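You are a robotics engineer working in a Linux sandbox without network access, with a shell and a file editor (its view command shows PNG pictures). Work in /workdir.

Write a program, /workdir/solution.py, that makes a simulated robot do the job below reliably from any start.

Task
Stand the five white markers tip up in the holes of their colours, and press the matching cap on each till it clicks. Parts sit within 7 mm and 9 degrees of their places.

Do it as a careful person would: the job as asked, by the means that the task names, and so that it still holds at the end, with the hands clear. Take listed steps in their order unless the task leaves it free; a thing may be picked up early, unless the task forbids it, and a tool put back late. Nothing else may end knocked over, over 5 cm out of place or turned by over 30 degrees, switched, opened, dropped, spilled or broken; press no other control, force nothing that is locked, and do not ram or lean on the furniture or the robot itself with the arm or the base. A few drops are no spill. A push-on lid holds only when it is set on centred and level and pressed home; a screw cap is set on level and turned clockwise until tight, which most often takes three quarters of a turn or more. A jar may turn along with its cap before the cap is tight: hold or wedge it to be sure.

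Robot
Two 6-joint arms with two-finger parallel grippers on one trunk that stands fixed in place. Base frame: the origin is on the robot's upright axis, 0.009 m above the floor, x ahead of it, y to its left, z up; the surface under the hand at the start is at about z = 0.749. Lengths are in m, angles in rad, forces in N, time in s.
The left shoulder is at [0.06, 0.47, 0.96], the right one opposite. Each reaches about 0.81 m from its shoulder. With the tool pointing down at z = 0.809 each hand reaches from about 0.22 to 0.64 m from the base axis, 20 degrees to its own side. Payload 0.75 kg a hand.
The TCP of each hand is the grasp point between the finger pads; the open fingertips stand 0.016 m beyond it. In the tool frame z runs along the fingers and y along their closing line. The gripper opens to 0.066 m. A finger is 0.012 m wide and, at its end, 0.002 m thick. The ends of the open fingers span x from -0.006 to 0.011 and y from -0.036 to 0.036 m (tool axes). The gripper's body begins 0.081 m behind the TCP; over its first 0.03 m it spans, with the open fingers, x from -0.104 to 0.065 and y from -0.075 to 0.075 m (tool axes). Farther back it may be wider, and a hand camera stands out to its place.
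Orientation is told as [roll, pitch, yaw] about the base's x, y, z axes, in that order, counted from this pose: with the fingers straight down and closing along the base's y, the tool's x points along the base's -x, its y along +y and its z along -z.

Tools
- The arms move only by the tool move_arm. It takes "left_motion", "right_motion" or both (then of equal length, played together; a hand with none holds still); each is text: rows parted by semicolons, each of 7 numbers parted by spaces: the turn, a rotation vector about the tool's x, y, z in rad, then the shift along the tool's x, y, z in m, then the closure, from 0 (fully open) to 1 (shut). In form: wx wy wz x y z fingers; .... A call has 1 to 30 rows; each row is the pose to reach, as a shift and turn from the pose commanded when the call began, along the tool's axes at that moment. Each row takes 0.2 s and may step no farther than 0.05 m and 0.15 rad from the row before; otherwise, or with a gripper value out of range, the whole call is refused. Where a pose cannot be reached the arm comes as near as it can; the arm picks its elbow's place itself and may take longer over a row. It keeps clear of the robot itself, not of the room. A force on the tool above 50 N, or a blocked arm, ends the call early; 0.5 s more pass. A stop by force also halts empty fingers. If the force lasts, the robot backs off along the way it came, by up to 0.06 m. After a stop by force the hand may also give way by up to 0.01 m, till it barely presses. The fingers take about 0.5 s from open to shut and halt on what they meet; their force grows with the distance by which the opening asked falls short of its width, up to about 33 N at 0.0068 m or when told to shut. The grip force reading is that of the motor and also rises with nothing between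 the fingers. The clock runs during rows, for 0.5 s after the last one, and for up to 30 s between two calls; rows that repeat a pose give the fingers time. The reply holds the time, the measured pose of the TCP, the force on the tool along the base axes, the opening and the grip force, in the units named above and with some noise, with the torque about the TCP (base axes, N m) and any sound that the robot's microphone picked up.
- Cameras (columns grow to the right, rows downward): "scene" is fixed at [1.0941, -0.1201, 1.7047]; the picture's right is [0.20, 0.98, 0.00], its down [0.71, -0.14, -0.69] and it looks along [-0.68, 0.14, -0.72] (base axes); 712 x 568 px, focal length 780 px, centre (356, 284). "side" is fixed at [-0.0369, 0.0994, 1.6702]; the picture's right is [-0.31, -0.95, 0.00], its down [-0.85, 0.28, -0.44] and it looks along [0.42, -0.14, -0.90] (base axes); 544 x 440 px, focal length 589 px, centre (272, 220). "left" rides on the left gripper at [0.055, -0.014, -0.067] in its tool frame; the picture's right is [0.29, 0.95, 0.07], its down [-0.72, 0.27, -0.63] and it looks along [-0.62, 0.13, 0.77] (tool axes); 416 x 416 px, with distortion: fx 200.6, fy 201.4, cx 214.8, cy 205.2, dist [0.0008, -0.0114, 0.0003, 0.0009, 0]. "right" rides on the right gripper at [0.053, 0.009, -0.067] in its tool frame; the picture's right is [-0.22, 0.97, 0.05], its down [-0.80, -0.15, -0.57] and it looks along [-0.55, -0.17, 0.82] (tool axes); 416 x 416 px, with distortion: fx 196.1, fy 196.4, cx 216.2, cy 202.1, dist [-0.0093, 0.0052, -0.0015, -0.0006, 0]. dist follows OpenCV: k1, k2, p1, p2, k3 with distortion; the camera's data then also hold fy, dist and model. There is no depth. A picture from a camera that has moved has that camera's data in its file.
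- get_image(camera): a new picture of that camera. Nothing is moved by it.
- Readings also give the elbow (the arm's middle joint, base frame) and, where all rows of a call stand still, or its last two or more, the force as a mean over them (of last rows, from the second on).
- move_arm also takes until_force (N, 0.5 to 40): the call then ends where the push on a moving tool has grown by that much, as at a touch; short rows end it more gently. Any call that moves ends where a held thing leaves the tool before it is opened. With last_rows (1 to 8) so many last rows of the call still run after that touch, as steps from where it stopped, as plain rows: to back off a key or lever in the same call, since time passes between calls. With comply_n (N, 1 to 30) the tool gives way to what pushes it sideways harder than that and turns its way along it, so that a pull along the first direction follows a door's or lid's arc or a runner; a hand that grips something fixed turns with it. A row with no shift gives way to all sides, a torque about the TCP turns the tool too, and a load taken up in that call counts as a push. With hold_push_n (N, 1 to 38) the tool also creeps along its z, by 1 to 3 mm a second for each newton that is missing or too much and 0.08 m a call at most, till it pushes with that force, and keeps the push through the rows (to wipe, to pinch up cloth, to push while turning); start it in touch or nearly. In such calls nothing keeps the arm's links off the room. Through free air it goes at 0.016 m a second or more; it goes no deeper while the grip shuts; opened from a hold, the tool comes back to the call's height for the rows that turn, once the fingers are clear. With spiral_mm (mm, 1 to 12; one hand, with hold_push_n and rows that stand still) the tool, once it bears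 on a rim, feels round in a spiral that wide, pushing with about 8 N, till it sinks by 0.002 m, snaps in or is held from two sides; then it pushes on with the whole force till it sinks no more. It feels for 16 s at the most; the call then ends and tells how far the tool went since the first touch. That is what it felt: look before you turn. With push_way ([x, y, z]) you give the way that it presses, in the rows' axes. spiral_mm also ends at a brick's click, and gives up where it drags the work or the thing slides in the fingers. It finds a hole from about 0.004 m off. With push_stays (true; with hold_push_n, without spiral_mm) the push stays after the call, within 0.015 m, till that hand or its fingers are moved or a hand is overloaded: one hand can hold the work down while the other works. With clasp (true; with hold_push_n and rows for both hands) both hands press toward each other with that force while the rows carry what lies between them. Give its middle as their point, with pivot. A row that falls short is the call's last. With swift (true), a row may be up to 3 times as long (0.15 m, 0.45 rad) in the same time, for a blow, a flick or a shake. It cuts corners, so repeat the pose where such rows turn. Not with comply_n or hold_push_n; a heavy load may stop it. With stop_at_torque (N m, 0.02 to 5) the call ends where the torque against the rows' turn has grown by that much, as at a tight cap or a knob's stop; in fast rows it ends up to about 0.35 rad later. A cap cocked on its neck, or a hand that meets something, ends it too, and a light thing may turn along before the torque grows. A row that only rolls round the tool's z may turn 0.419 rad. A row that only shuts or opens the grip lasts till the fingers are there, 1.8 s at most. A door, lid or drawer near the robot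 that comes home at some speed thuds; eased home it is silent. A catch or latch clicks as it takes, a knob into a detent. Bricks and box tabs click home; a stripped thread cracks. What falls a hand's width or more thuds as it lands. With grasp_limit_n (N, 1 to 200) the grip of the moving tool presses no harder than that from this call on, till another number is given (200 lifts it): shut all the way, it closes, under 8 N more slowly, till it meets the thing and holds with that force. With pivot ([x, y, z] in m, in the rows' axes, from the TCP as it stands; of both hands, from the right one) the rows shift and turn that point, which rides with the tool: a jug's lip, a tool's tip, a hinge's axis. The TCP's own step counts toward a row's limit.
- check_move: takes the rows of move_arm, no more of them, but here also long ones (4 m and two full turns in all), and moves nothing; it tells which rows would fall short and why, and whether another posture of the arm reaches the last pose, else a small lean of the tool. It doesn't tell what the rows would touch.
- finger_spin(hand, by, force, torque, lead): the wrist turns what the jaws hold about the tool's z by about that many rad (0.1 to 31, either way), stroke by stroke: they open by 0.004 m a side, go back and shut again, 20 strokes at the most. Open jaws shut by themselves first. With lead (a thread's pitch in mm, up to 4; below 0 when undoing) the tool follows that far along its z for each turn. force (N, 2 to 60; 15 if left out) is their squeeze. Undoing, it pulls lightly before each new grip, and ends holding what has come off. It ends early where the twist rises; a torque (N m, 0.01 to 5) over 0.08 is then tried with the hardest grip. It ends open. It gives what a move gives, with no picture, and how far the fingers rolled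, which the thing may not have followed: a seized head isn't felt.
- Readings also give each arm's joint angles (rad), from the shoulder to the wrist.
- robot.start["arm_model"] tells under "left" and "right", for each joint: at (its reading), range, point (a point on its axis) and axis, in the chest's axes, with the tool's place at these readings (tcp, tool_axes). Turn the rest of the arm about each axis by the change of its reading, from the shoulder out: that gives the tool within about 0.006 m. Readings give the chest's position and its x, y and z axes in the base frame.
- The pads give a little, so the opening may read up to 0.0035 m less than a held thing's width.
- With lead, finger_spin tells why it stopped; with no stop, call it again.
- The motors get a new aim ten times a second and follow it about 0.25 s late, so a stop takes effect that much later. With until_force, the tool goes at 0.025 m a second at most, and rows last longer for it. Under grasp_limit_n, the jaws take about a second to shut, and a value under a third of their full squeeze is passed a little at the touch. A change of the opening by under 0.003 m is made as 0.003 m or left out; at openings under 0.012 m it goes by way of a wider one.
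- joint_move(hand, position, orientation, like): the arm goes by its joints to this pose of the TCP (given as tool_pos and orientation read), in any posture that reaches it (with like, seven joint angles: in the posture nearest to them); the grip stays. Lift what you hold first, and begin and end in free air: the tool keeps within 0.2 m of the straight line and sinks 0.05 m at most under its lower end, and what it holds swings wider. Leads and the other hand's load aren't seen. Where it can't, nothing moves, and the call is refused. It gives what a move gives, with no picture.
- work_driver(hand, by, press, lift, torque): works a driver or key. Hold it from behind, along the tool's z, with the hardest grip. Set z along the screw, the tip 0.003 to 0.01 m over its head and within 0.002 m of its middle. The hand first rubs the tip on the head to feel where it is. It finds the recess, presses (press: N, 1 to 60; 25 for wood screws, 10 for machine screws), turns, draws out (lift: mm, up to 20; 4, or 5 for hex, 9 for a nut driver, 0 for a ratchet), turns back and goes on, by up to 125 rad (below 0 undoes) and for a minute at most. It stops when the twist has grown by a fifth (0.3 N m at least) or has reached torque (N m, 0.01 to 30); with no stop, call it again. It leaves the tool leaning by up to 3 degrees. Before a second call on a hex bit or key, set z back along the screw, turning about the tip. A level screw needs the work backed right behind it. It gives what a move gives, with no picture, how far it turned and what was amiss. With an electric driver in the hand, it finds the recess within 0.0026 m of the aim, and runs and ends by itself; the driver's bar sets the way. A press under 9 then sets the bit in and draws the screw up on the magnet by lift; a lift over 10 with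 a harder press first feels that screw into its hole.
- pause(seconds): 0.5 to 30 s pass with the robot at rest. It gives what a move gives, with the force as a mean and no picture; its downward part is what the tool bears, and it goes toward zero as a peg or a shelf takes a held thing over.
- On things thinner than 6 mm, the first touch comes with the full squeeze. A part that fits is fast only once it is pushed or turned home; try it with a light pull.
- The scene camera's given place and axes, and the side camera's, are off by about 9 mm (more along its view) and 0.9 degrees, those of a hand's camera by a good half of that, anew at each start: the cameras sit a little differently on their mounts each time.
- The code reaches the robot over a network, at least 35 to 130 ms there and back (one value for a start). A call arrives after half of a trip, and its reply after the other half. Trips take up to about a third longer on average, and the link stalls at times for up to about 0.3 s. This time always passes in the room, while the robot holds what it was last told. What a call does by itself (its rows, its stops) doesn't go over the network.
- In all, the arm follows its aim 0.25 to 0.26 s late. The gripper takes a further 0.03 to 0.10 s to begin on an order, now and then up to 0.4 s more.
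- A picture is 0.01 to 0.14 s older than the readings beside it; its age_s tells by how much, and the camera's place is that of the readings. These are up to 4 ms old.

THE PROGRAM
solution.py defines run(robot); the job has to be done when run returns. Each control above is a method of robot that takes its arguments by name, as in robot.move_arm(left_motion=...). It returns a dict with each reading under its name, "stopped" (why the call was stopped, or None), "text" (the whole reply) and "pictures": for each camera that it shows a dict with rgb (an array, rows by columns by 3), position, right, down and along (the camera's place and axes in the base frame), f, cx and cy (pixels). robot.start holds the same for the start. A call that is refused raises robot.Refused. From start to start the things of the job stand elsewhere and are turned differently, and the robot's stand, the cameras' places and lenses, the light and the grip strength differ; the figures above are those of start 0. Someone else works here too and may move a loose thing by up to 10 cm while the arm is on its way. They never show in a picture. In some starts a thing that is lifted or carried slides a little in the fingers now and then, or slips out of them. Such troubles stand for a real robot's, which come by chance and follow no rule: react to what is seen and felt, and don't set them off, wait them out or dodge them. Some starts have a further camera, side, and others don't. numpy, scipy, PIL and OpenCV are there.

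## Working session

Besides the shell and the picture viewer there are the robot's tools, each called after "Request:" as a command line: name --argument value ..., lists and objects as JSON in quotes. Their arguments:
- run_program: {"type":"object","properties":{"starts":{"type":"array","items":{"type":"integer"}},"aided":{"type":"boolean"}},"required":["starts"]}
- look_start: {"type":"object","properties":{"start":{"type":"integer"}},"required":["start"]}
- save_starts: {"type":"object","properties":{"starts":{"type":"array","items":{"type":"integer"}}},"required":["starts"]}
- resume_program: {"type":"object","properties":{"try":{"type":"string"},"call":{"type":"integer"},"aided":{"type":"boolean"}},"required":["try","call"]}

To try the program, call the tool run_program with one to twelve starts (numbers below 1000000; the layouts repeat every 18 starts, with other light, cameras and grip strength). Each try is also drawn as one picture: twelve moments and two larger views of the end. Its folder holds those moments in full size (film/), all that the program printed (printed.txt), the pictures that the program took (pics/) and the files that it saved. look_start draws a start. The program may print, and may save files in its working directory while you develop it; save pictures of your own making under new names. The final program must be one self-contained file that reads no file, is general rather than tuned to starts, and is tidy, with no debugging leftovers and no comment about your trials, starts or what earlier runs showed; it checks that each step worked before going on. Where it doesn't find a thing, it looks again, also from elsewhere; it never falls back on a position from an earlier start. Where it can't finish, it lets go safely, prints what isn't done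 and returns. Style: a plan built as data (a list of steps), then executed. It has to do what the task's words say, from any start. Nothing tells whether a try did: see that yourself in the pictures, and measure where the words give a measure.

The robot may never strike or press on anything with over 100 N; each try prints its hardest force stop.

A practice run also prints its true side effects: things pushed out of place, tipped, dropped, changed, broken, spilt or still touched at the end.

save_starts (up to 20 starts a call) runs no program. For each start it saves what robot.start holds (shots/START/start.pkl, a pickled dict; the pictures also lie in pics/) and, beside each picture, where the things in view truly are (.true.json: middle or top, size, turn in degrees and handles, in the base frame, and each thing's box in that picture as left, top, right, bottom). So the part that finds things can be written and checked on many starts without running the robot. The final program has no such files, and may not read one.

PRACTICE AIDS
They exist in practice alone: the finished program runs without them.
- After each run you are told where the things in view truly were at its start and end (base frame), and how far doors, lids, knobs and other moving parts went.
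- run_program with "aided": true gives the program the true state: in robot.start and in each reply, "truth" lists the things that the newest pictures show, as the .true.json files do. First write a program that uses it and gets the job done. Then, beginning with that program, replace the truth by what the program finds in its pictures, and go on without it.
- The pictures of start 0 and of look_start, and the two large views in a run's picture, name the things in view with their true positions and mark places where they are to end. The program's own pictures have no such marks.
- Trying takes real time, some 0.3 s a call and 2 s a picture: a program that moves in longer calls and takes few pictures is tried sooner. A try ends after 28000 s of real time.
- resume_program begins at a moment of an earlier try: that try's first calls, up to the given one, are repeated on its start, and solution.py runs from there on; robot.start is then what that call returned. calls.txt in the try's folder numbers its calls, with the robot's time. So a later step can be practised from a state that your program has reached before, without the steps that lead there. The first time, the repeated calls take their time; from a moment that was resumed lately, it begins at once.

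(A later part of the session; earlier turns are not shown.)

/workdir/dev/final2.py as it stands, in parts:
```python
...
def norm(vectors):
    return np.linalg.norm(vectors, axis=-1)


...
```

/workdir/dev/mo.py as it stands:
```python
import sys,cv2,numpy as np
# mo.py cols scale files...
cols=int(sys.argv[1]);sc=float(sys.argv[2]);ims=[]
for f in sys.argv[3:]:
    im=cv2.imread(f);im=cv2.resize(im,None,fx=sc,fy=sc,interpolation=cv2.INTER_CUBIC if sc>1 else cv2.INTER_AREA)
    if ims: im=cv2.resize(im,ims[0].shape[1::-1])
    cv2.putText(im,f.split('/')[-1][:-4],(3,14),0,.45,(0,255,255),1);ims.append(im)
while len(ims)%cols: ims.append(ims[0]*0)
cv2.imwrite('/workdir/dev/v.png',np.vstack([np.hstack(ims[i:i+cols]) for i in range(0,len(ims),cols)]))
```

Request:
run_program --starts '[335,336,337,338,339,340,341,342,343,344,345,346]'

```text
start 335: the program ran to its end; ended at 651 s after 478 calls; force stops 0; side effects: none; picture: runs/036_start335/film.png
truly, at the start (base frame, m): marker stand middle [0.508, 0.046, 0.786], turned -100.0 degrees; red brush marker middle [0.447, -0.083, 0.77], turned -95.0 degrees; orange brush marker middle [0.449, -0.142, 0.77], turned -84.0 degrees; green brush marker middle [0.369, 0.005, 0.77], turned 160.0 degrees; blue brush marker middle [0.404, 0.113, 0.77], turned 104.0 degrees; purple brush marker middle [0.489, 0.248, 0.77], turned 82.0 degrees; red marker cap middle [0.371, 0.207, 0.77], turned 81.0 degrees; orange marker cap middle [0.442, 0.054, 0.77], turned 85.0 degrees; green marker cap middle [0.352, -0.11, 0.77], turned 50.0 degrees; blue marker cap middle [0.484, 0.198, 0.77], turned -155.0 degrees; purple marker cap middle [0.542, -0.121, 0.772], turned 175.0 degrees; white thumb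 nut middle [0.325, -0.364, 0.793], turned -59.0 degrees; runner cover middle [0.326, -0.366, 0.78], turned -59.0 degrees; refill middle [0.323, -0.361, 0.775], turned -59.0 degrees; purple runner middle [0.326, -0.366, 0.781], turned -59.0 degrees; cassette middle [0.472, -0.39, 0.772], turned -74.0 degrees
truly, at the end (base frame, m): marker stand middle [0.507, 0.046, 0.786], turned -99.0 degrees; red brush marker middle [0.52, 0.122, 0.835], turned -62.0 degrees; orange brush marker middle [0.513, 0.084, 0.835], turned -67.0 degrees; green brush marker middle [0.508, 0.046, 0.835], turned -78.0 degrees; blue brush marker middle [0.501, 0.007, 0.835], turned -100.0 degrees; purple brush marker middle [0.495, -0.032, 0.835], turned -99.0 degrees; red marker cap middle [0.52, 0.122, 0.886], turned -124.0 degrees; orange marker cap middle [0.513, 0.084, 0.886], turned 170.0 degrees; green marker cap middle [0.508, 0.046, 0.886], turned -170.0 degrees; blue marker cap middle [0.501, 0.007, 0.886], turned -171.0 degrees; purple marker cap middle [0.495, -0.032, 0.886], turned 173.0 degrees; white thumb nut middle [0.325, -0.364, 0.793], turned -59.0 degrees; runner cover middle [0.326, -0.366, 0.78], turned -59.0 degrees; refill middle [0.323, -0.361, 0.775], turned -59.0 degrees; purple runner middle [0.326, -0.366, 0.781], turned -59.0 degrees; cassette middle [0.472, -0.39, 0.772], turned -74.0 degrees
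truly, parts that move: tape runner roller turns from 0 (shut) to 360 (open) degrees: 0 at the start, 0 to 0 on the way, 0 at the end
All five markers stand in their holes, capped.

start 336: the program ran to its end; ended at 721 s after 524 calls; force stops 0; side effects: none; picture: runs/036_start336/film.png
truly, at the start (base frame, m): marker stand middle [0.459, 0.078, 0.784], turned -102.0 degrees; red brush marker middle [0.368, 0.249, 0.768], turned 91.0 degrees; orange brush marker middle [0.396, -0.185, 0.768], turned -90.0 degrees; green brush marker middle [0.409, -0.075, 0.768], turned 80.0 degrees; blue brush marker middle [0.434, 0.209, 0.768], turned -91.0 degrees; purple brush marker middle [0.329, 0.156, 0.768], turned 174.0 degrees; red marker cap middle [0.304, -0.149, 0.768], turned -84.0 degrees; orange marker cap middle [0.289, 0.163, 0.768], turned 128.0 degrees; green marker cap middle [0.365, 0.003, 0.768], turned 153.0 degrees; blue marker cap middle [0.385, 0.105, 0.768], turned 135.0 degrees; purple marker cap middle [0.342, 0.305, 0.768], turned -98.0 degrees; flower print scrap middle [0.617, 0.313, 0.763], turned -154.0 degrees; white thumb nut middle [0.333, -0.404, 0.792], turned -51.0 degrees; runner cover middle [0.335, -0.405, 0.778], turned -51.0 degrees; refill middle [0.332, -0.401, 0.773], turned -51.0 degrees
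truly, at the end (base frame, m): marker stand middle [0.455, 0.077, 0.784], turned -101.0 degrees; red brush marker middle [0.47, 0.151, 0.83], turned -101.0 degrees; orange brush marker middle [0.464, 0.114, 0.83], turned -70.0 degrees; green brush marker middle [0.456, 0.077, 0.83], turned -72.0 degrees; blue brush marker middle [0.449, 0.04, 0.83], turned -101.0 degrees; purple brush marker middle [0.441, 0.003, 0.83], turned -100.0 degrees; red marker cap middle [0.47, 0.151, 0.88], turned 168.0 degrees; orange marker cap middle [0.464, 0.114, 0.88], turned 167.0 degrees; green marker cap middle [0.456, 0.077, 0.88], turned 171.0 degrees; blue marker cap middle [0.449, 0.04, 0.88], turned 170.0 degrees; purple marker cap middle [0.441, 0.003, 0.88], turned -179.0 degrees; white thumb nut middle [0.333, -0.404, 0.792], turned -51.0 degrees; runner cover middle [0.335, -0.405, 0.778], turned -51.0 degrees; refill middle [0.332, -0.401, 0.773], turned -51.0 degrees; purple runner middle [0.335, -0.405, 0.78], turned -51.0 degrees; cassette middle [0.493, -0.41, 0.769], turned -43.0 degrees
truly, parts that move: tape runner roller turns from 0 (shut) to 360 (open) degrees: 0 at the start, 0 to 0 on the way, 0 at the end
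All five markers stand in their holes, capped.

start 337: the program ran to its end; ended at 759 s after 566 calls; force stops 0; side effects: none; picture: runs/036_start337/film.png
truly, at the start (base frame, m): marker stand middle [0.367, -0.252, 0.787], turned -177.0 degrees; red brush marker middle [0.366, 0.153, 0.772], turned 75.0 degrees; orange brush marker middle [0.285, -0.011, 0.772], turned -172.0 degrees; green brush marker middle [0.37, 0.231, 0.772], turned -93.0 degrees; blue brush marker middle [0.38, -0.19, 0.772], turned -90.0 degrees; purple brush marker middle [0.372, -0.106, 0.772], turned 96.0 degrees; red marker cap middle [0.342, 0.271, 0.772], turned -43.0 degrees; orange marker cap middle [0.426, 0.087, 0.772], turned -14.0 degrees; green marker cap middle [0.335, -0.032, 0.772], turned -76.0 degrees; blue marker cap middle [0.384, 0.017, 0.772], turned -112.0 degrees; purple marker cap middle [0.365, 0.057, 0.772], turned 29.0 degrees; white thumb nut middle [0.289, -0.442, 0.797], turned -96.0 degrees; runner cover middle [0.288, -0.444, 0.783], turned -96.0 degrees; cassette middle [0.461, -0.457, 0.773], turned -50.0 degrees; refill middle [0.289, -0.439, 0.777], turned -96.0 degrees; purple runner middle [0.288, -0.444, 0.784], turned -96.0 degrees
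truly, at the end (base frame, m): marker stand middle [0.367, -0.253, 0.787], turned -177.0 degrees; red brush marker middle [0.441, -0.249, 0.834], turned 2.0 degrees; orange brush marker middle [0.404, -0.251, 0.834], turned 7.0 degrees; green brush marker middle [0.368, -0.252, 0.834], turned 2.0 degrees; blue brush marker middle [0.33, -0.254, 0.834], turned 2.0 degrees; purple brush marker middle [0.293, -0.256, 0.834], turned -174.0 degrees; red marker cap middle [0.441, -0.249, 0.883], turned -85.0 degrees; orange marker cap middle [0.404, -0.251, 0.883], turned -42.0 degrees; green marker cap middle [0.368, -0.252, 0.883], turned -85.0 degrees; blue marker cap middle [0.33, -0.254, 0.883], turned -90.0 degrees; purple marker cap middle [0.293, -0.256, 0.883], turned -88.0 degrees; white thumb nut middle [0.289, -0.442, 0.797], turned -96.0 degrees; runner cover middle [0.288, -0.444, 0.783], turned -96.0 degrees; refill middle [0.289, -0.439, 0.777], turned -96.0 degrees; purple runner middle [0.288, -0.444, 0.784], turned -96.0 degrees; cassette middle [0.461, -0.457, 0.773], turned -50.0 degrees
All five markers stand in their holes, capped.

start 338: the program ran to its end; ended at 882 s after 629 calls; force stops 0; side effects: none; picture: runs/036_start338/film.png
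truly, at the start (base frame, m): marker stand middle [0.424, 0.137, 0.778], turned 84.0 degrees; red brush marker middle [0.445, -0.02, 0.763], turned -91.0 degrees; orange brush marker middle [0.435, 0.346, 0.763], turned -105.0 degrees; green brush marker middle [0.342, 0.13, 0.763], turned 175.0 degrees; blue brush marker middle [0.442, 0.268, 0.763], turned -88.0 degrees; purple brush marker middle [0.417, -0.063, 0.763], turned -95.0 degrees; red marker cap middle [0.518, -0.143, 0.763], turned 120.0 degrees; orange marker cap middle [0.334, 0.343, 0.763], turned -98.0 degrees; green marker cap middle [0.431, 0.444, 0.763], turned -86.0 degrees; blue marker cap middle [0.53, -0.068, 0.763], turned -90.0 degrees; purple marker cap middle [0.326, 0.259, 0.763], turned -159.0 degrees; white thumb nut middle [0.386, -0.332, 0.784], turned -94.0 degrees; runner cover middle [0.386, -0.334, 0.771], turned -94.0 degrees; refill middle [0.386, -0.33, 0.767], turned -94.0 degrees; purple runner middle [0.386, -0.334, 0.773], turned -94.0 degrees; sky blue brush end cap middle [0.57, 0.571, 0.763], turned -2.0 degrees
truly, at the end (base frame, m): marker stand middle [0.421, 0.138, 0.778], turned 84.0 degrees; red brush marker middle [0.412, 0.063, 0.825], turned -89.0 degrees; orange brush marker middle [0.417, 0.101, 0.825], turned -97.0 degrees; green brush marker middle [0.421, 0.139, 0.825], turned -97.0 degrees; blue brush marker middle [0.425, 0.177, 0.825], turned -95.0 degrees; purple brush marker middle [0.43, 0.214, 0.825], turned -86.0 degrees; red marker cap middle [0.412, 0.063, 0.875], turned -130.0 degrees; orange marker cap middle [0.417, 0.101, 0.875], turned -131.0 degrees; green marker cap middle [0.421, 0.139, 0.875], turned 175.0 degrees; blue marker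 cap middle [0.425, 0.177, 0.875], turned -165.0 degrees; purple marker cap middle [0.43, 0.214, 0.875], turned -177.0 degrees; white thumb nut middle [0.386, -0.332, 0.784], turned -94.0 degrees; runner cover middle [0.386, -0.334, 0.771], turned -94.0 degrees; refill middle [0.386, -0.33, 0.767], turned -94.0 degrees; purple runner middle [0.386, -0.334, 0.773], turned -94.0 degrees; cassette middle [0.521, -0.345, 0.764], turned -50.0 degrees
truly, parts that move: tape runner roller turns from 0 (shut) to 360 (open) degrees: -0 at the start, -0 to -0 on the way, -0 at the end
Trying to stand the purple marker in its hole: the purple marker is no longer where it was.
Trying to put the orange cap on: the left arm fell short (stopped in row 10 (left hand): the held thing left the tool; the commanded pose is now the measured one).
All five markers stand in their holes, capped.

start 339: the program ran to its end; ended at 705 s after 500 calls; force stops 0; side effects: none; picture: runs/036_start339/film.png
truly, at the start (base frame, m): marker stand middle [0.43, 0.049, 0.786], turned -89.0 degrees; red brush marker middle [0.371, -0.222, 0.77], turned 97.0 degrees; orange brush marker middle [0.315, 0.147, 0.77], turned -102.0 degrees; green brush marker middle [0.371, 0.238, 0.77], turned 71.0 degrees; blue brush marker middle [0.303, -0.104, 0.77], turned 85.0 degrees; purple brush marker middle [0.312, -0.014, 0.77], turned -11.0 degrees; red marker cap middle [0.455, 0.201, 0.77], turned -100.0 degrees; orange marker cap middle [0.416, -0.115, 0.77], turned 105.0 degrees; green marker cap middle [0.324, -0.167, 0.77], turned 176.0 degrees; blue marker cap middle [0.428, 0.313, 0.77], turned 126.0 degrees; purple marker cap middle [0.262, -0.01, 0.77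], turned 38.0 degrees; white thumb nut middle [0.284, -0.396, 0.79], turned -38.0 degrees; runner cover middle [0.286, -0.397, 0.778], turned -38.0 degrees; refill middle [0.282, -0.395, 0.773], turned -38.0 degrees; purple runner middle [0.286, -0.397, 0.779], turned -38.0 degrees; clear tape runner middle [0.634, -0.209, 0.776], turned -93.0 degrees
truly, at the end (base frame, m): marker stand middle [0.43, 0.049, 0.786], turned -89.0 degrees; red brush marker middle [0.43, 0.126, 0.834], turned -58.0 degrees; orange brush marker middle [0.43, 0.087, 0.834], turned -91.0 degrees; green brush marker middle [0.429, 0.05, 0.834], turned -90.0 degrees; blue brush marker middle [0.431, 0.011, 0.834], turned -88.0 degrees; purple brush marker middle [0.431, -0.029, 0.834], turned -88.0 degrees; red marker cap middle [0.43, 0.126, 0.885], turned 178.0 degrees; orange marker cap middle [0.43, 0.087, 0.885], turned -155.0 degrees; green marker cap middle [0.429, 0.05, 0.885], turned -168.0 degrees; blue marker cap middle [0.431, 0.011, 0.885], turned -177.0 degrees; purple marker cap middle [0.431, -0.029, 0.885], turned -178.0 degrees; white thumb nut middle [0.284, -0.396, 0.79], turned -38.0 degrees; runner cover middle [0.286, -0.397, 0.778], turned -38.0 degrees; refill middle [0.282, -0.395, 0.773], turned -38.0 degrees; purple runner middle [0.286, -0.397, 0.779], turned -38.0 degrees; cassette middle [0.416, -0.5, 0.771], turned -43.0 degrees
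truly, parts that move: tape runner roller turns from 0 (shut) to 360 (open) degrees: -0 at the start, -0 to -0 on the way, -0 at the end
All five markers stand in their holes, capped.

start 340: the program ran to its end; ended at 620 s after 480 calls; force stops 0; side effects: none; picture: runs/036_start340/film.png
truly, at the start (base frame, m): marker stand middle [0.454, 0.049, 0.79], turned -94.0 degrees; red brush marker middle [0.413, 0.199, 0.774], turned -85.0 degrees; orange brush marker middle [0.339, 0.244, 0.774], turned 89.0 degrees; green brush marker middle [0.424, -0.092, 0.774], turned -88.0 degrees; blue brush marker middle [0.425, -0.13, 0.774], turned -89.0 degrees; purple brush marker middle [0.383, 0.093, 0.774], turned -9.0 degrees; red marker cap middle [0.31, -0.084, 0.774], turned 61.0 degrees; orange marker cap middle [0.436, 0.26, 0.774], turned 1.0 degrees; green marker cap middle [0.333, 0.015, 0.774], turned 44.0 degrees; blue marker cap middle [0.285, 0.051, 0.774], turned -45.0 degrees; purple marker cap middle [0.354, -0.211, 0.774], turned -57.0 degrees; white thumb nut middle [0.338, -0.423, 0.798], turned -65.0 degrees; runner cover middle [0.339, -0.425, 0.784], turned -65.0 degrees; refill middle [0.336, -0.421, 0.779], turned -65.0 degrees; flower print scrap middle [0.595, 0.298, 0.769], turned -152.0 degrees; purple runner middle [0.339, -0.425, 0.786], turned -65.0 degrees
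truly, at the end (base frame, m): marker stand middle [0.454, 0.049, 0.79], turned -94.0 degrees; red brush marker middle [0.46, 0.127, 0.838], turned -96.0 degrees; orange brush marker middle [0.458, 0.088, 0.838], turned -92.0 degrees; green brush marker middle [0.454, 0.049, 0.838], turned -86.0 degrees; blue brush marker middle [0.452, 0.01, 0.838], turned -95.0 degrees; purple brush marker middle [0.449, -0.029, 0.838], turned -87.0 degrees; red marker cap middle [0.46, 0.127, 0.889], turned 162.0 degrees; orange marker cap middle [0.458, 0.088, 0.889], turned 171.0 degrees; green marker cap middle [0.454, 0.049, 0.889], turned 170.0 degrees; blue marker cap middle [0.452, 0.01, 0.889], turned 175.0 degrees; purple marker cap middle [0.449, -0.029, 0.889], turned 175.0 degrees; white thumb nut middle [0.338, -0.423, 0.798], turned -65.0 degrees; runner cover middle [0.339, -0.425, 0.784], turned -65.0 degrees; refill middle [0.336, -0.421, 0.779], turned -65.0 degrees; purple runner middle [0.339, -0.425, 0.786], turned -65.0 degrees; cassette middle [0.459, -0.398, 0.775], turned -111.0 degrees
truly, parts that move: tape runner roller turns from 0 (shut) to 360 (open) degrees: 0 at the start, 0 to 0 on the way, 0 at the end
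All five markers stand in their holes, capped.

start 341: the program ran to its end; ended at 658 s after 468 calls; force stops 0; side effects: none; picture: runs/036_start341/film.png
truly, at the start (base frame, m): marker stand middle [0.543, 0.026, 0.773], turned -167.0 degrees; red brush marker middle [0.432, -0.173, 0.756], turned 102.0 degrees; orange brush marker middle [0.447, 0.143, 0.756], turned -91.0 degrees; green brush marker middle [0.378, 0.026, 0.756], turned -173.0 degrees; blue brush marker middle [0.438, -0.105, 0.756], turned 78.0 degrees; purple brush marker middle [0.458, 0.227, 0.756], turned -121.0 degrees; red marker cap middle [0.439, -0.246, 0.756], turned -142.0 degrees; orange marker cap middle [0.349, -0.258, 0.756], turned -37.0 degrees; green marker cap middle [0.356, 0.288, 0.756], turned -117.0 degrees; blue marker cap middle [0.315, 0.084, 0.756], turned 142.0 degrees; purple marker cap middle [0.504, 0.272, 0.756], turned -101.0 degrees; white thumb nut middle [0.349, -0.39, 0.777], turned -84.0 degrees; runner cover middle [0.35, -0.391, 0.765], turned -84.0 degrees; refill middle [0.349, -0.387, 0.76], turned -84.0 degrees; purple runner middle [0.35, -0.391, 0.766], turned -84.0 degrees; happy easter strip middle [0.714, -0.006, 0.751], turned -138.0 degrees
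truly, at the end (base frame, m): marker stand middle [0.541, 0.024, 0.773], turned -163.0 degrees; red brush marker middle [0.614, 0.045, 0.822], turned -156.0 degrees; orange brush marker middle [0.577, 0.036, 0.821], turned -148.0 degrees; green brush marker middle [0.54, 0.023, 0.821], turned -12.0 degrees; blue brush marker middle [0.504, 0.012, 0.82], turned 4.0 degrees; purple brush marker middle [0.466, 0.002, 0.82], turned -167.0 degrees; red marker cap middle [0.613, 0.046, 0.873], turned 121.0 degrees; orange marker cap middle [0.576, 0.036, 0.872], turned -93.0 degrees; green marker cap middle [0.539, 0.023, 0.871], turned 108.0 degrees; blue marker cap middle [0.503, 0.012, 0.871], turned 106.0 degrees; purple marker cap middle [0.465, 0.002, 0.87], turned 153.0 degrees; white thumb nut middle [0.349, -0.39, 0.777], turned -84.0 degrees; runner cover middle [0.35, -0.391, 0.765], turned -84.0 degrees; refill middle [0.349, -0.387, 0.76], turned -84.0 degrees; purple runner middle [0.35, -0.391, 0.766], turned -84.0 degrees; cassette middle [0.515, -0.462, 0.757], turned -132.0 degrees
truly, parts that move: tape runner roller turns from 0 (shut) to 360 (open) degrees: -0 at the start, -0 to -0 on the way, -0 at the end
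All five markers stand in their holes, capped.

start 342: the program ran to its end; ended at 783 s after 552 calls; force stops 0; side effects: none; picture: runs/036_start342/film.png
truly, at the start (base frame, m): marker stand middle [0.422, 0.051, 0.773], turned -91.0 degrees; red brush marker middle [0.396, 0.197, 0.757], turned 95.0 degrees; orange brush marker middle [0.375, -0.184, 0.757], turned 72.0 degrees; green brush marker middle [0.348, 0.244, 0.757], turned -75.0 degrees; blue brush marker middle [0.322, 0.007, 0.757], turned 23.0 degrees; purple brush marker middle [0.416, -0.089, 0.757], turned 90.0 degrees; red marker cap middle [0.489, -0.133, 0.757], turned -6.0 degrees; orange marker cap middle [0.338, 0.281, 0.757], turned 30.0 degrees; green marker cap middle [0.281, -0.03, 0.757], turned 123.0 degrees; blue marker cap middle [0.448, 0.27, 0.757], turned -73.0 degrees; purple marker cap middle [0.483, 0.083, 0.757], turned -79.0 degrees; white thumb nut middle [0.388, -0.387, 0.778], turned -80.0 degrees; runner cover middle [0.388, -0.389, 0.765], turned -80.0 degrees; refill middle [0.388, -0.385, 0.761], turned -80.0 degrees; purple runner middle [0.388, -0.389, 0.767], turned -80.0 degrees; cassette middle [0.487, -0.378, 0.758], turned -88.0 degrees
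truly, at the end (base frame, m): marker stand middle [0.422, 0.051, 0.773], turned -91.0 degrees; red brush marker middle [0.425, 0.13, 0.821], turned -88.0 degrees; orange brush marker middle [0.424, 0.09, 0.821], turned -69.0 degrees; green brush marker middle [0.423, 0.051, 0.821], turned -93.0 degrees; blue brush marker middle [0.421, 0.011, 0.821], turned -92.0 degrees; purple brush marker middle [0.421, -0.027, 0.821], turned -88.0 degrees; red marker cap middle [0.425, 0.13, 0.873], turned 161.0 degrees; orange marker cap middle [0.424, 0.09, 0.873], turned 155.0 degrees; green marker cap middle [0.423, 0.051, 0.873], turned -166.0 degrees; blue marker cap middle [0.421, 0.011, 0.873], turned 151.0 degrees; purple marker cap middle [0.421, -0.027, 0.873], turned 80.0 degrees; white thumb nut middle [0.388, -0.387, 0.778], turned -80.0 degrees; runner cover middle [0.388, -0.389, 0.765], turned -80.0 degrees; refill middle [0.388, -0.385, 0.761], turned -80.0 degrees; purple runner middle [0.388, -0.389, 0.767], turned -80.0 degrees; cassette middle [0.487, -0.378, 0.758], turned -88.0 degrees
truly, parts that move: tape runner roller turns from 0 (shut) to 360 (open) degrees: 0 at the start, 0 to 0 on the way, 0 at the end
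Trying to keep the purple cap within reach: the left arm fell short (stopped in row 5 (left hand): the held thing left the tool; the commanded pose is now the measured one).
Trying to stand the blue marker in its hole: the left arm fell short (stopped in row 7 (left hand): the held thing left the tool; the commanded pose is now the measured one).
All five markers stand in their holes, capped.

start 343: the program ran to its end; ended at 641 s after 473 calls; force stops 0; side effects: none; picture: runs/036_start343/film.png
truly, at the start (base frame, m): marker stand middle [0.548, 0.132, 0.789], turned 173.0 degrees; red brush marker middle [0.371, 0.09, 0.772], turned -3.0 degrees; orange brush marker middle [0.469, 0.242, 0.772], turned 103.0 degrees; green brush marker middle [0.457, -0.024, 0.772], turned 96.0 degrees; blue brush marker middle [0.497, 0.046, 0.772], turned -106.0 degrees; purple brush marker middle [0.471, 0.333, 0.772], turned 108.0 degrees; red marker cap middle [0.356, -0.173, 0.772], turned -147.0 degrees; orange marker cap middle [0.36, 0.229, 0.772], turned -41.0 degrees; green marker cap middle [0.38, 0.289, 0.772], turned 63.0 degrees; blue marker cap middle [0.344, -0.086, 0.772], turned -113.0 degrees; purple marker cap middle [0.558, 0.317, 0.772], turned 105.0 degrees; white thumb nut middle [0.405, -0.351, 0.794], turned -47.0 degrees; runner cover middle [0.407, -0.353, 0.781], turned -47.0 degrees; refill middle [0.404, -0.349, 0.776], turned -47.0 degrees; purple runner middle [0.407, -0.353, 0.783], turned -47.0 degrees; cassette middle [0.524, -0.34, 0.774], turned -47.0 degrees
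truly, at the end (base frame, m): marker stand middle [0.547, 0.133, 0.789], turned 172.0 degrees; red brush marker middle [0.622, 0.121, 0.838], turned -164.0 degrees; orange brush marker middle [0.584, 0.127, 0.837], turned -179.0 degrees; green brush marker middle [0.546, 0.132, 0.837], turned 170.0 degrees; blue brush marker middle [0.509, 0.139, 0.836], turned 172.0 degrees; purple brush marker middle [0.471, 0.143, 0.836], turned 175.0 degrees; red marker cap middle [0.621, 0.121, 0.888], turned 99.0 degrees; orange marker cap middle [0.583, 0.127, 0.887], turned 52.0 degrees; green marker cap middle [0.545, 0.132, 0.887], turned 103.0 degrees; blue marker cap middle [0.508, 0.139, 0.886], turned -109.0 degrees; purple marker cap middle [0.47, 0.143, 0.886], turned 84.0 degrees; white thumb nut middle [0.405, -0.351, 0.794], turned -47.0 degrees; runner cover middle [0.407, -0.353, 0.781], turned -47.0 degrees; refill middle [0.404, -0.349, 0.776], turned -47.0 degrees; purple runner middle [0.407, -0.353, 0.783], turned -47.0 degrees; cassette middle [0.524, -0.34, 0.774], turned -47.0 degrees
All five markers stand in their holes, capped.

start 344: the program ran to its end; ended at 623 s after 467 calls; force stops 0; side effects: none; picture: runs/036_start344/film.png
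truly, at the start (base frame, m): marker stand middle [0.4, 0.188, 0.781], turned -84.0 degrees; red brush marker middle [0.359, 0.041, 0.765], turned -85.0 degrees; orange brush marker middle [0.368, -0.01, 0.765], turned 82.0 degrees; green brush marker middle [0.214, 0.258, 0.765], turned 8.0 degrees; blue brush marker middle [0.341, 0.424, 0.765], turned -99.0 degrees; purple brush marker middle [0.328, 0.324, 0.765], turned -70.0 degrees; red marker cap middle [0.269, 0.099, 0.765], turned -90.0 degrees; orange marker cap middle [0.312, -0.055, 0.765], turned -35.0 degrees; green marker cap middle [0.333, 0.223, 0.765], turned -54.0 degrees; blue marker cap middle [0.229, 0.147, 0.765], turned 159.0 degrees; purple marker cap middle [0.282, 0.202, 0.765], turned 10.0 degrees; white thumb nut middle [0.326, -0.319, 0.787], turned -37.0 degrees; runner cover middle [0.328, -0.32, 0.774], turned -37.0 degrees; refill middle [0.324, -0.317, 0.769], turned -37.0 degrees; purple runner middle [0.328, -0.32, 0.776], turned -37.0 degrees; cassette middle [0.39, -0.213, 0.766], turned -22.0 degrees
truly, at the end (base frame, m): marker stand middle [0.398, 0.189, 0.781], turned -84.0 degrees; red brush marker middle [0.39, 0.267, 0.83], turned -85.0 degrees; orange brush marker middle [0.394, 0.227, 0.83], turned -84.0 degrees; green brush marker middle [0.398, 0.189, 0.83], turned -84.0 degrees; blue brush marker middle [0.403, 0.149, 0.83], turned -85.0 degrees; purple brush marker middle [0.406, 0.11, 0.83], turned -84.0 degrees; red marker cap middle [0.39, 0.267, 0.882], turned -157.0 degrees; orange marker cap middle [0.394, 0.227, 0.882], turned -157.0 degrees; green marker cap middle [0.398, 0.189, 0.882], turned 169.0 degrees; blue marker cap middle [0.403, 0.149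, 0.882], turned -173.0 degrees; purple marker cap middle [0.406, 0.11, 0.882], turned -174.0 degrees; white thumb nut middle [0.326, -0.319, 0.787], turned -37.0 degrees; runner cover middle [0.328, -0.32, 0.774], turned -37.0 degrees; refill middle [0.324, -0.317, 0.769], turned -37.0 degrees; purple runner middle [0.328, -0.32, 0.776], turned -37.0 degrees; flower print scrap middle [0.507, 0.466, 0.76], turned -147.0 degrees
truly, parts that move: tape runner roller turns from 0 (shut) to 360 (open) degrees: -0 at the start, -0 to -0 on the way, -0 at the end
All five markers stand in their holes, capped.

start 345: the program ran to its end; ended at 771 s after 545 calls; force stops 0; side effects: none; picture: runs/036_start345/film.png
truly, at the start (base frame, m): marker stand middle [0.517, 0.137, 0.776], turned -16.0 degrees; red brush marker middle [0.366, 0.092, 0.759], turned -174.0 degrees; orange brush marker middle [0.418, -0.053, 0.759], turned -71.0 degrees; green brush marker middle [0.462, 0.062, 0.759], turned -93.0 degrees; blue brush marker middle [0.42, 0.293, 0.759], turned -85.0 degrees; purple brush marker middle [0.416, 0.25, 0.759], turned -84.0 degrees; red marker cap middle [0.525, -0.063, 0.759], turned 139.0 degrees; orange marker cap middle [0.475, 0.431, 0.759], turned 3.0 degrees; green marker cap middle [0.414, 0.368, 0.759], turned -180.0 degrees; blue marker cap middle [0.424, -0.139, 0.759], turned -40.0 degrees; purple marker cap middle [0.319, 0.155, 0.759], turned -151.0 degrees; white thumb nut middle [0.422, -0.299, 0.781], turned -111.0 degrees; runner cover middle [0.421, -0.301, 0.768], turned -111.0 degrees; refill middle [0.423, -0.296, 0.763], turned -111.0 degrees; purple runner middle [0.421, -0.301, 0.769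], turned -111.0 degrees; cassette middle [0.607, -0.347, 0.76], turned -116.0 degrees
truly, at the end (base frame, m): marker stand middle [0.517, 0.137, 0.776], turned -16.0 degrees; red brush marker middle [0.442, 0.159, 0.823], turned 163.0 degrees; orange brush marker middle [0.479, 0.147, 0.823], turned 164.0 degrees; green brush marker middle [0.517, 0.136, 0.824], turned 164.0 degrees; blue brush marker middle [0.553, 0.127, 0.824], turned 170.0 degrees; purple brush marker middle [0.59, 0.116, 0.825], turned -176.0 degrees; red marker cap middle [0.442, 0.159, 0.873], turned 76.0 degrees; orange marker cap middle [0.478, 0.147, 0.874], turned 72.0 degrees; green marker cap middle [0.516, 0.136, 0.874], turned 85.0 degrees; blue marker cap middle [0.552, 0.127, 0.875], turned 85.0 degrees; purple marker cap middle [0.589, 0.116, 0.875], turned 94.0 degrees; white thumb nut middle [0.422, -0.299, 0.781], turned -111.0 degrees; runner cover middle [0.421, -0.301, 0.768], turned -111.0 degrees; refill middle [0.423, -0.296, 0.763], turned -111.0 degrees; purple runner middle [0.421, -0.301, 0.769], turned -111.0 degrees; cassette middle [0.607, -0.347, 0.76], turned -116.0 degrees
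truly, parts that move: tape runner roller turns from 0 (shut) to 360 (open) degrees: -0 at the start, -0 to -0 on the way, -0 at the end
Trying to stand the orange marker in its hole: the orange marker is no longer where it was.
All five markers stand in their holes, capped.

start 346: the program ran to its end; ended at 741 s after 550 calls; force stops 0; side effects: none; picture: runs/036_start346/film.png
truly, at the start (base frame, m): marker stand middle [0.46, 0.112, 0.786], turned -87.0 degrees; red brush marker middle [0.473, -0.042, 0.77], turned -95.0 degrees; orange brush marker middle [0.429, 0.24, 0.77], turned -85.0 degrees; green brush marker middle [0.402, 0.269, 0.77], turned -86.0 degrees; blue brush marker middle [0.434, -0.078, 0.77], turned -84.0 degrees; purple brush marker middle [0.388, 0.141, 0.77], turned -161.0 degrees; red marker cap middle [0.337, -0.089, 0.77], turned -48.0 degrees; orange marker cap middle [0.39, 0.001, 0.77], turned 179.0 degrees; green marker cap middle [0.38, 0.347, 0.77], turned -146.0 degrees; blue marker cap middle [0.544, -0.091, 0.77], turned -146.0 degrees; purple marker cap middle [0.349, 0.057, 0.77], turned -132.0 degrees; flower print scrap middle [0.616, 0.359, 0.764], turned -148.0 degrees; sky blue brush end cap middle [0.533, 0.534, 0.77], turned 2.0 degrees; light yellow fine end cap middle [0.673, 0.354, 0.772], turned -139.0 degrees; trial print card middle [0.656, 0.412, 0.765], turned -13.0 degrees; slate grey brush end cap middle [0.583, 0.533, 0.77], turned 9.0 degrees
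truly, at the end (base frame, m): marker stand middle [0.46, 0.112, 0.786], turned -87.0 degrees; red brush marker middle [0.457, 0.191, 0.835], turned -87.0 degrees; orange brush marker middle [0.459, 0.152, 0.835], turned -86.0 degrees; green brush marker middle [0.46, 0.111, 0.835], turned -87.0 degrees; blue brush marker middle [0.463, 0.073, 0.835], turned -78.0 degrees; purple brush marker middle [0.466, 0.032, 0.835], turned -87.0 degrees; red marker cap middle [0.457, 0.191, 0.888], turned -179.0 degrees; orange marker cap middle [0.459, 0.152, 0.888], turned -153.0 degrees; green marker cap middle [0.46, 0.111, 0.888], turned -178.0 degrees; blue marker cap middle [0.463, 0.073, 0.888], turned -165.0 degrees; purple marker cap middle [0.466, 0.032, 0.888], turned -176.0 degrees; white thumb nut middle [0.393, -0.359, 0.793], turned -55.0 degrees; runner cover middle [0.395, -0.361, 0.779], turned -55.0 degrees; refill middle [0.392, -0.357, 0.774], turned -55.0 degrees; purple runner middle [0.395, -0.361, 0.781], turned -55.0 degrees; sky blue brush end cap middle [0.533, 0.534, 0.77], turned 2.0 degrees
truly, parts that move: tape runner roller turns from 0 (shut) to 360 (open) degrees: 0 at the start, 0 to 0 on the way, 0 at the end
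All five markers stand in their holes, capped.
```

```bash
cd /workdir && python dev/mo.py 4 0.62 runs/036_start3*/film/11_*.png && cmp solution.py dev/final2.py && echo same && ls runs/036_start335 && python - <<'EOF'
import numpy as np
# stand (x,y,z,turn), red and purple marker, then marker z and cap z, from the reply
D={335:((.507,.046,-99),(.52,.122),(.495,-.032),[.051]*5),336:((.455,.077,-101),(.47,.151),(.441,.003),[.05]*5),337:((.367,-.253,-177),(.441,-.249),(.293,-.256),[.049]*5),
338:((.421,.138,84),(.412,.063),(.43,.214),[.05]*5),339:((.43,.049,-89),(.43,.126),(.431,-.029),[.051]*5),340:((.454,.049,-94),(.46,.127),(.449,-.029),[.051]*5),
341:((.541,.024,-163),(.614,.045),(.466,.002),[.051,.051,.05,.05,.05]),342:((.422,.051,-91),(.425,.13),(.421,-.027),[.052]*5),343:((.547,.133,172),(.622,.121),(.471,.143),[.05]*5),
344:((.398,.189,-84),(.39,.267),(.406,.11),[.052]*5),345:((.517,.137,-16),(.442,.159),(.59,.116),[.05,.051,.05,.051,.05]),346:((.46,.112,-87),(.457,.191),(.466,.032),[.053]*5)}
for s,(st,r,p,dz) in D.items():
    r,p=np.array(r),np.array(p);sc=np.linalg.norm(r-p)/.154;a=np.radians(st[2]);u=np.array([np.cos(a),np.sin(a)])
    print(s,'scale %.3f'%sc,'red/purple off mm %.1f %.1f'%(np.linalg.norm(r-(st[:2]-u*.077*sc))*1e3,np.linalg.norm(p-(st[:2]+u*.077*sc))*1e3),'cap over home mm',np.round((np.array(dz)-.052*sc/1.015)*1e3,1))
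EOF
```

```text
same
calls.txt
film
film.png
pics
printed.txt
solution.py
335 scale 1.013 red/purple off mm 1.3 1.0 cap over home mm [-0.9 -0.9 -0.9 -0.9 -0.9]
336 scale 0.979 red/purple off mm 0.6 0.4 cap over home mm [-0.2 -0.2 -0.2 -0.2 -0.2]
337 scale 0.962 red/purple off mm 0.1 0.9 cap over home mm [-0.3 -0.3 -0.3 -0.3 -0.3]
338 scale 0.987 red/purple off mm 1.2 1.1 cap over home mm [-0.6 -0.6 -0.6 -0.6 -0.6]
339 scale 1.007 red/purple off mm 1.4 0.6 cap over home mm [-0.6 -0.6 -0.6 -0.6 -0.6]
340 scale 1.016 red/purple off mm 0.5 0.5 cap over home mm [-1. -1. -1. -1. -1.]
341 scale 1.001 red/purple off mm 1.7 1.4 cap over home mm [-0.3 -0.3 -1.3 -1.3 -1.3]
342 scale 1.020 red/purple off mm 1.7 0.6 cap over home mm [-0.2 -0.2 -0.2 -0.2 -0.2]
343 scale 0.991 red/purple off mm 1.5 0.8 cap over home mm [-0.8 -0.8 -0.8 -0.8 -0.8]
344 scale 1.025 red/purple off mm 0.5 0.6 cap over home mm [-0.5 -0.5 -0.5 -0.5 -0.5]
345 scale 1.001 red/purple off mm 1.2 1.1 cap over home mm [-1.3 -0.3 -1.3 -0.3 -1.3]
346 scale 1.034 red/purple off mm 1.3 1.9 cap over home mm [0. 0. 0. 0. 0.]
```

View /workdir/dev/v.png

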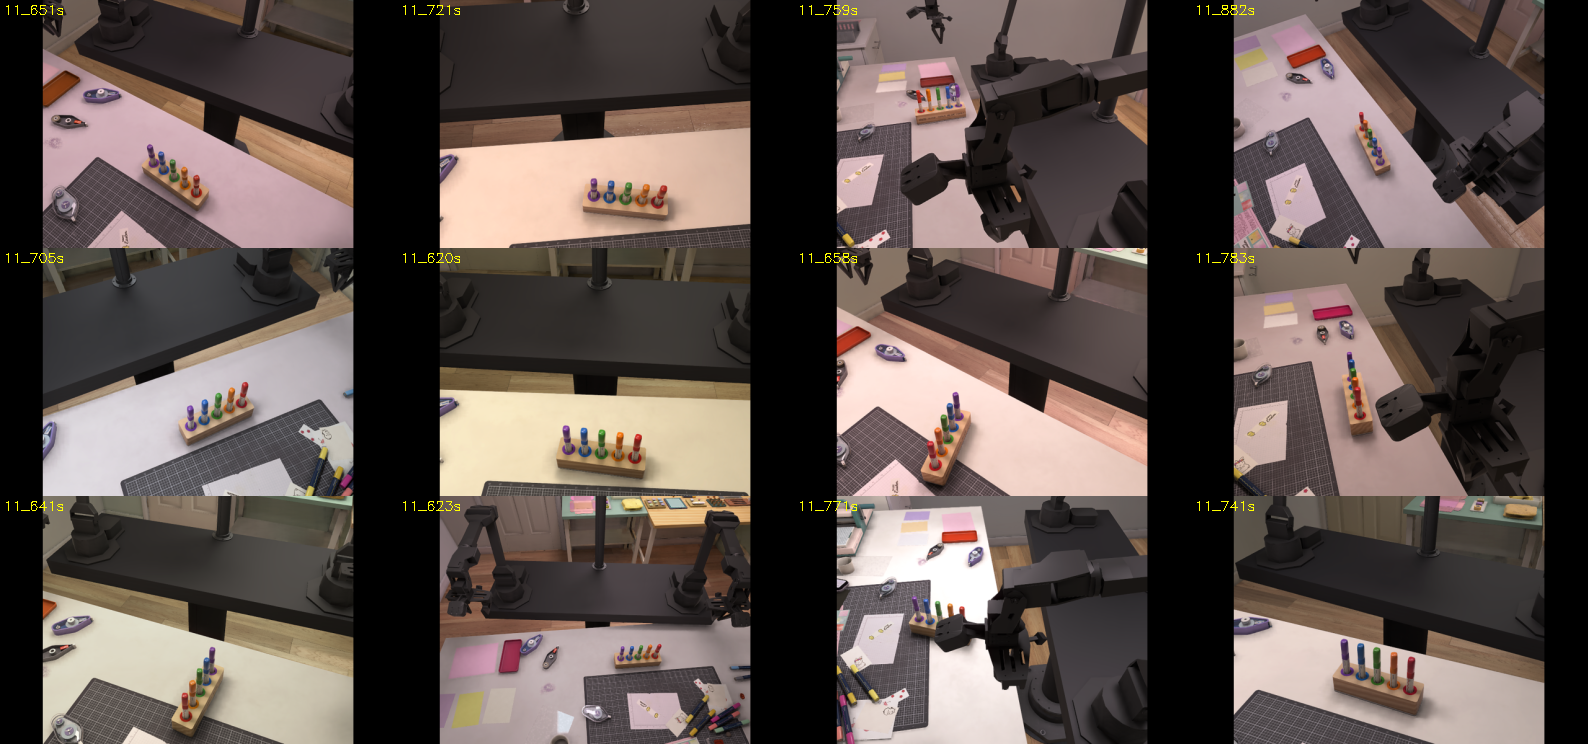

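```bash
cd /workdir && cmp solution.py runs/036_start346/solution.py && echo "tried file = final file"; grep -n "#" solution.py; grep -niE "trial|practice|earlier run|start [0-9]|debug|todo" solution.py
```

```text
tried file = final file
28:# ---------------------------------------------------------------- geometry
86:# ---------------------------------------------------------------- the things of the job
98:# Nominal sizes. The survey measures the factor by which the real ones differ.
156:# ---------------------------------------------------------------- pictures
378:# ---------------------------------------------------------------- finding things
468:# ---------------------------------------------------------------- the arms
651:# ---------------------------------------------------------------- the shape of a hand
720:# ---------------------------------------------------------------- what is known of the workplace
860:# ---------------------------------------------------------------- room to move
990:# ---------------------------------------------------------------- ways to hold a part
1149:# ---------------------------------------------------------------- looking for the parts
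1156:# How far a fit may turn a part about x, y and z, and shift it along them.
1420:# ---------------------------------------------------------------- the survey
1468:# ---------------------------------------------------------------- handling a part
1662:# ---------------------------------------------------------------- the steps of the job
1848:# ---------------------------------------------------------------- the plan
1850:# A step is due whenever the parts that it needs are in the states that it names.
```

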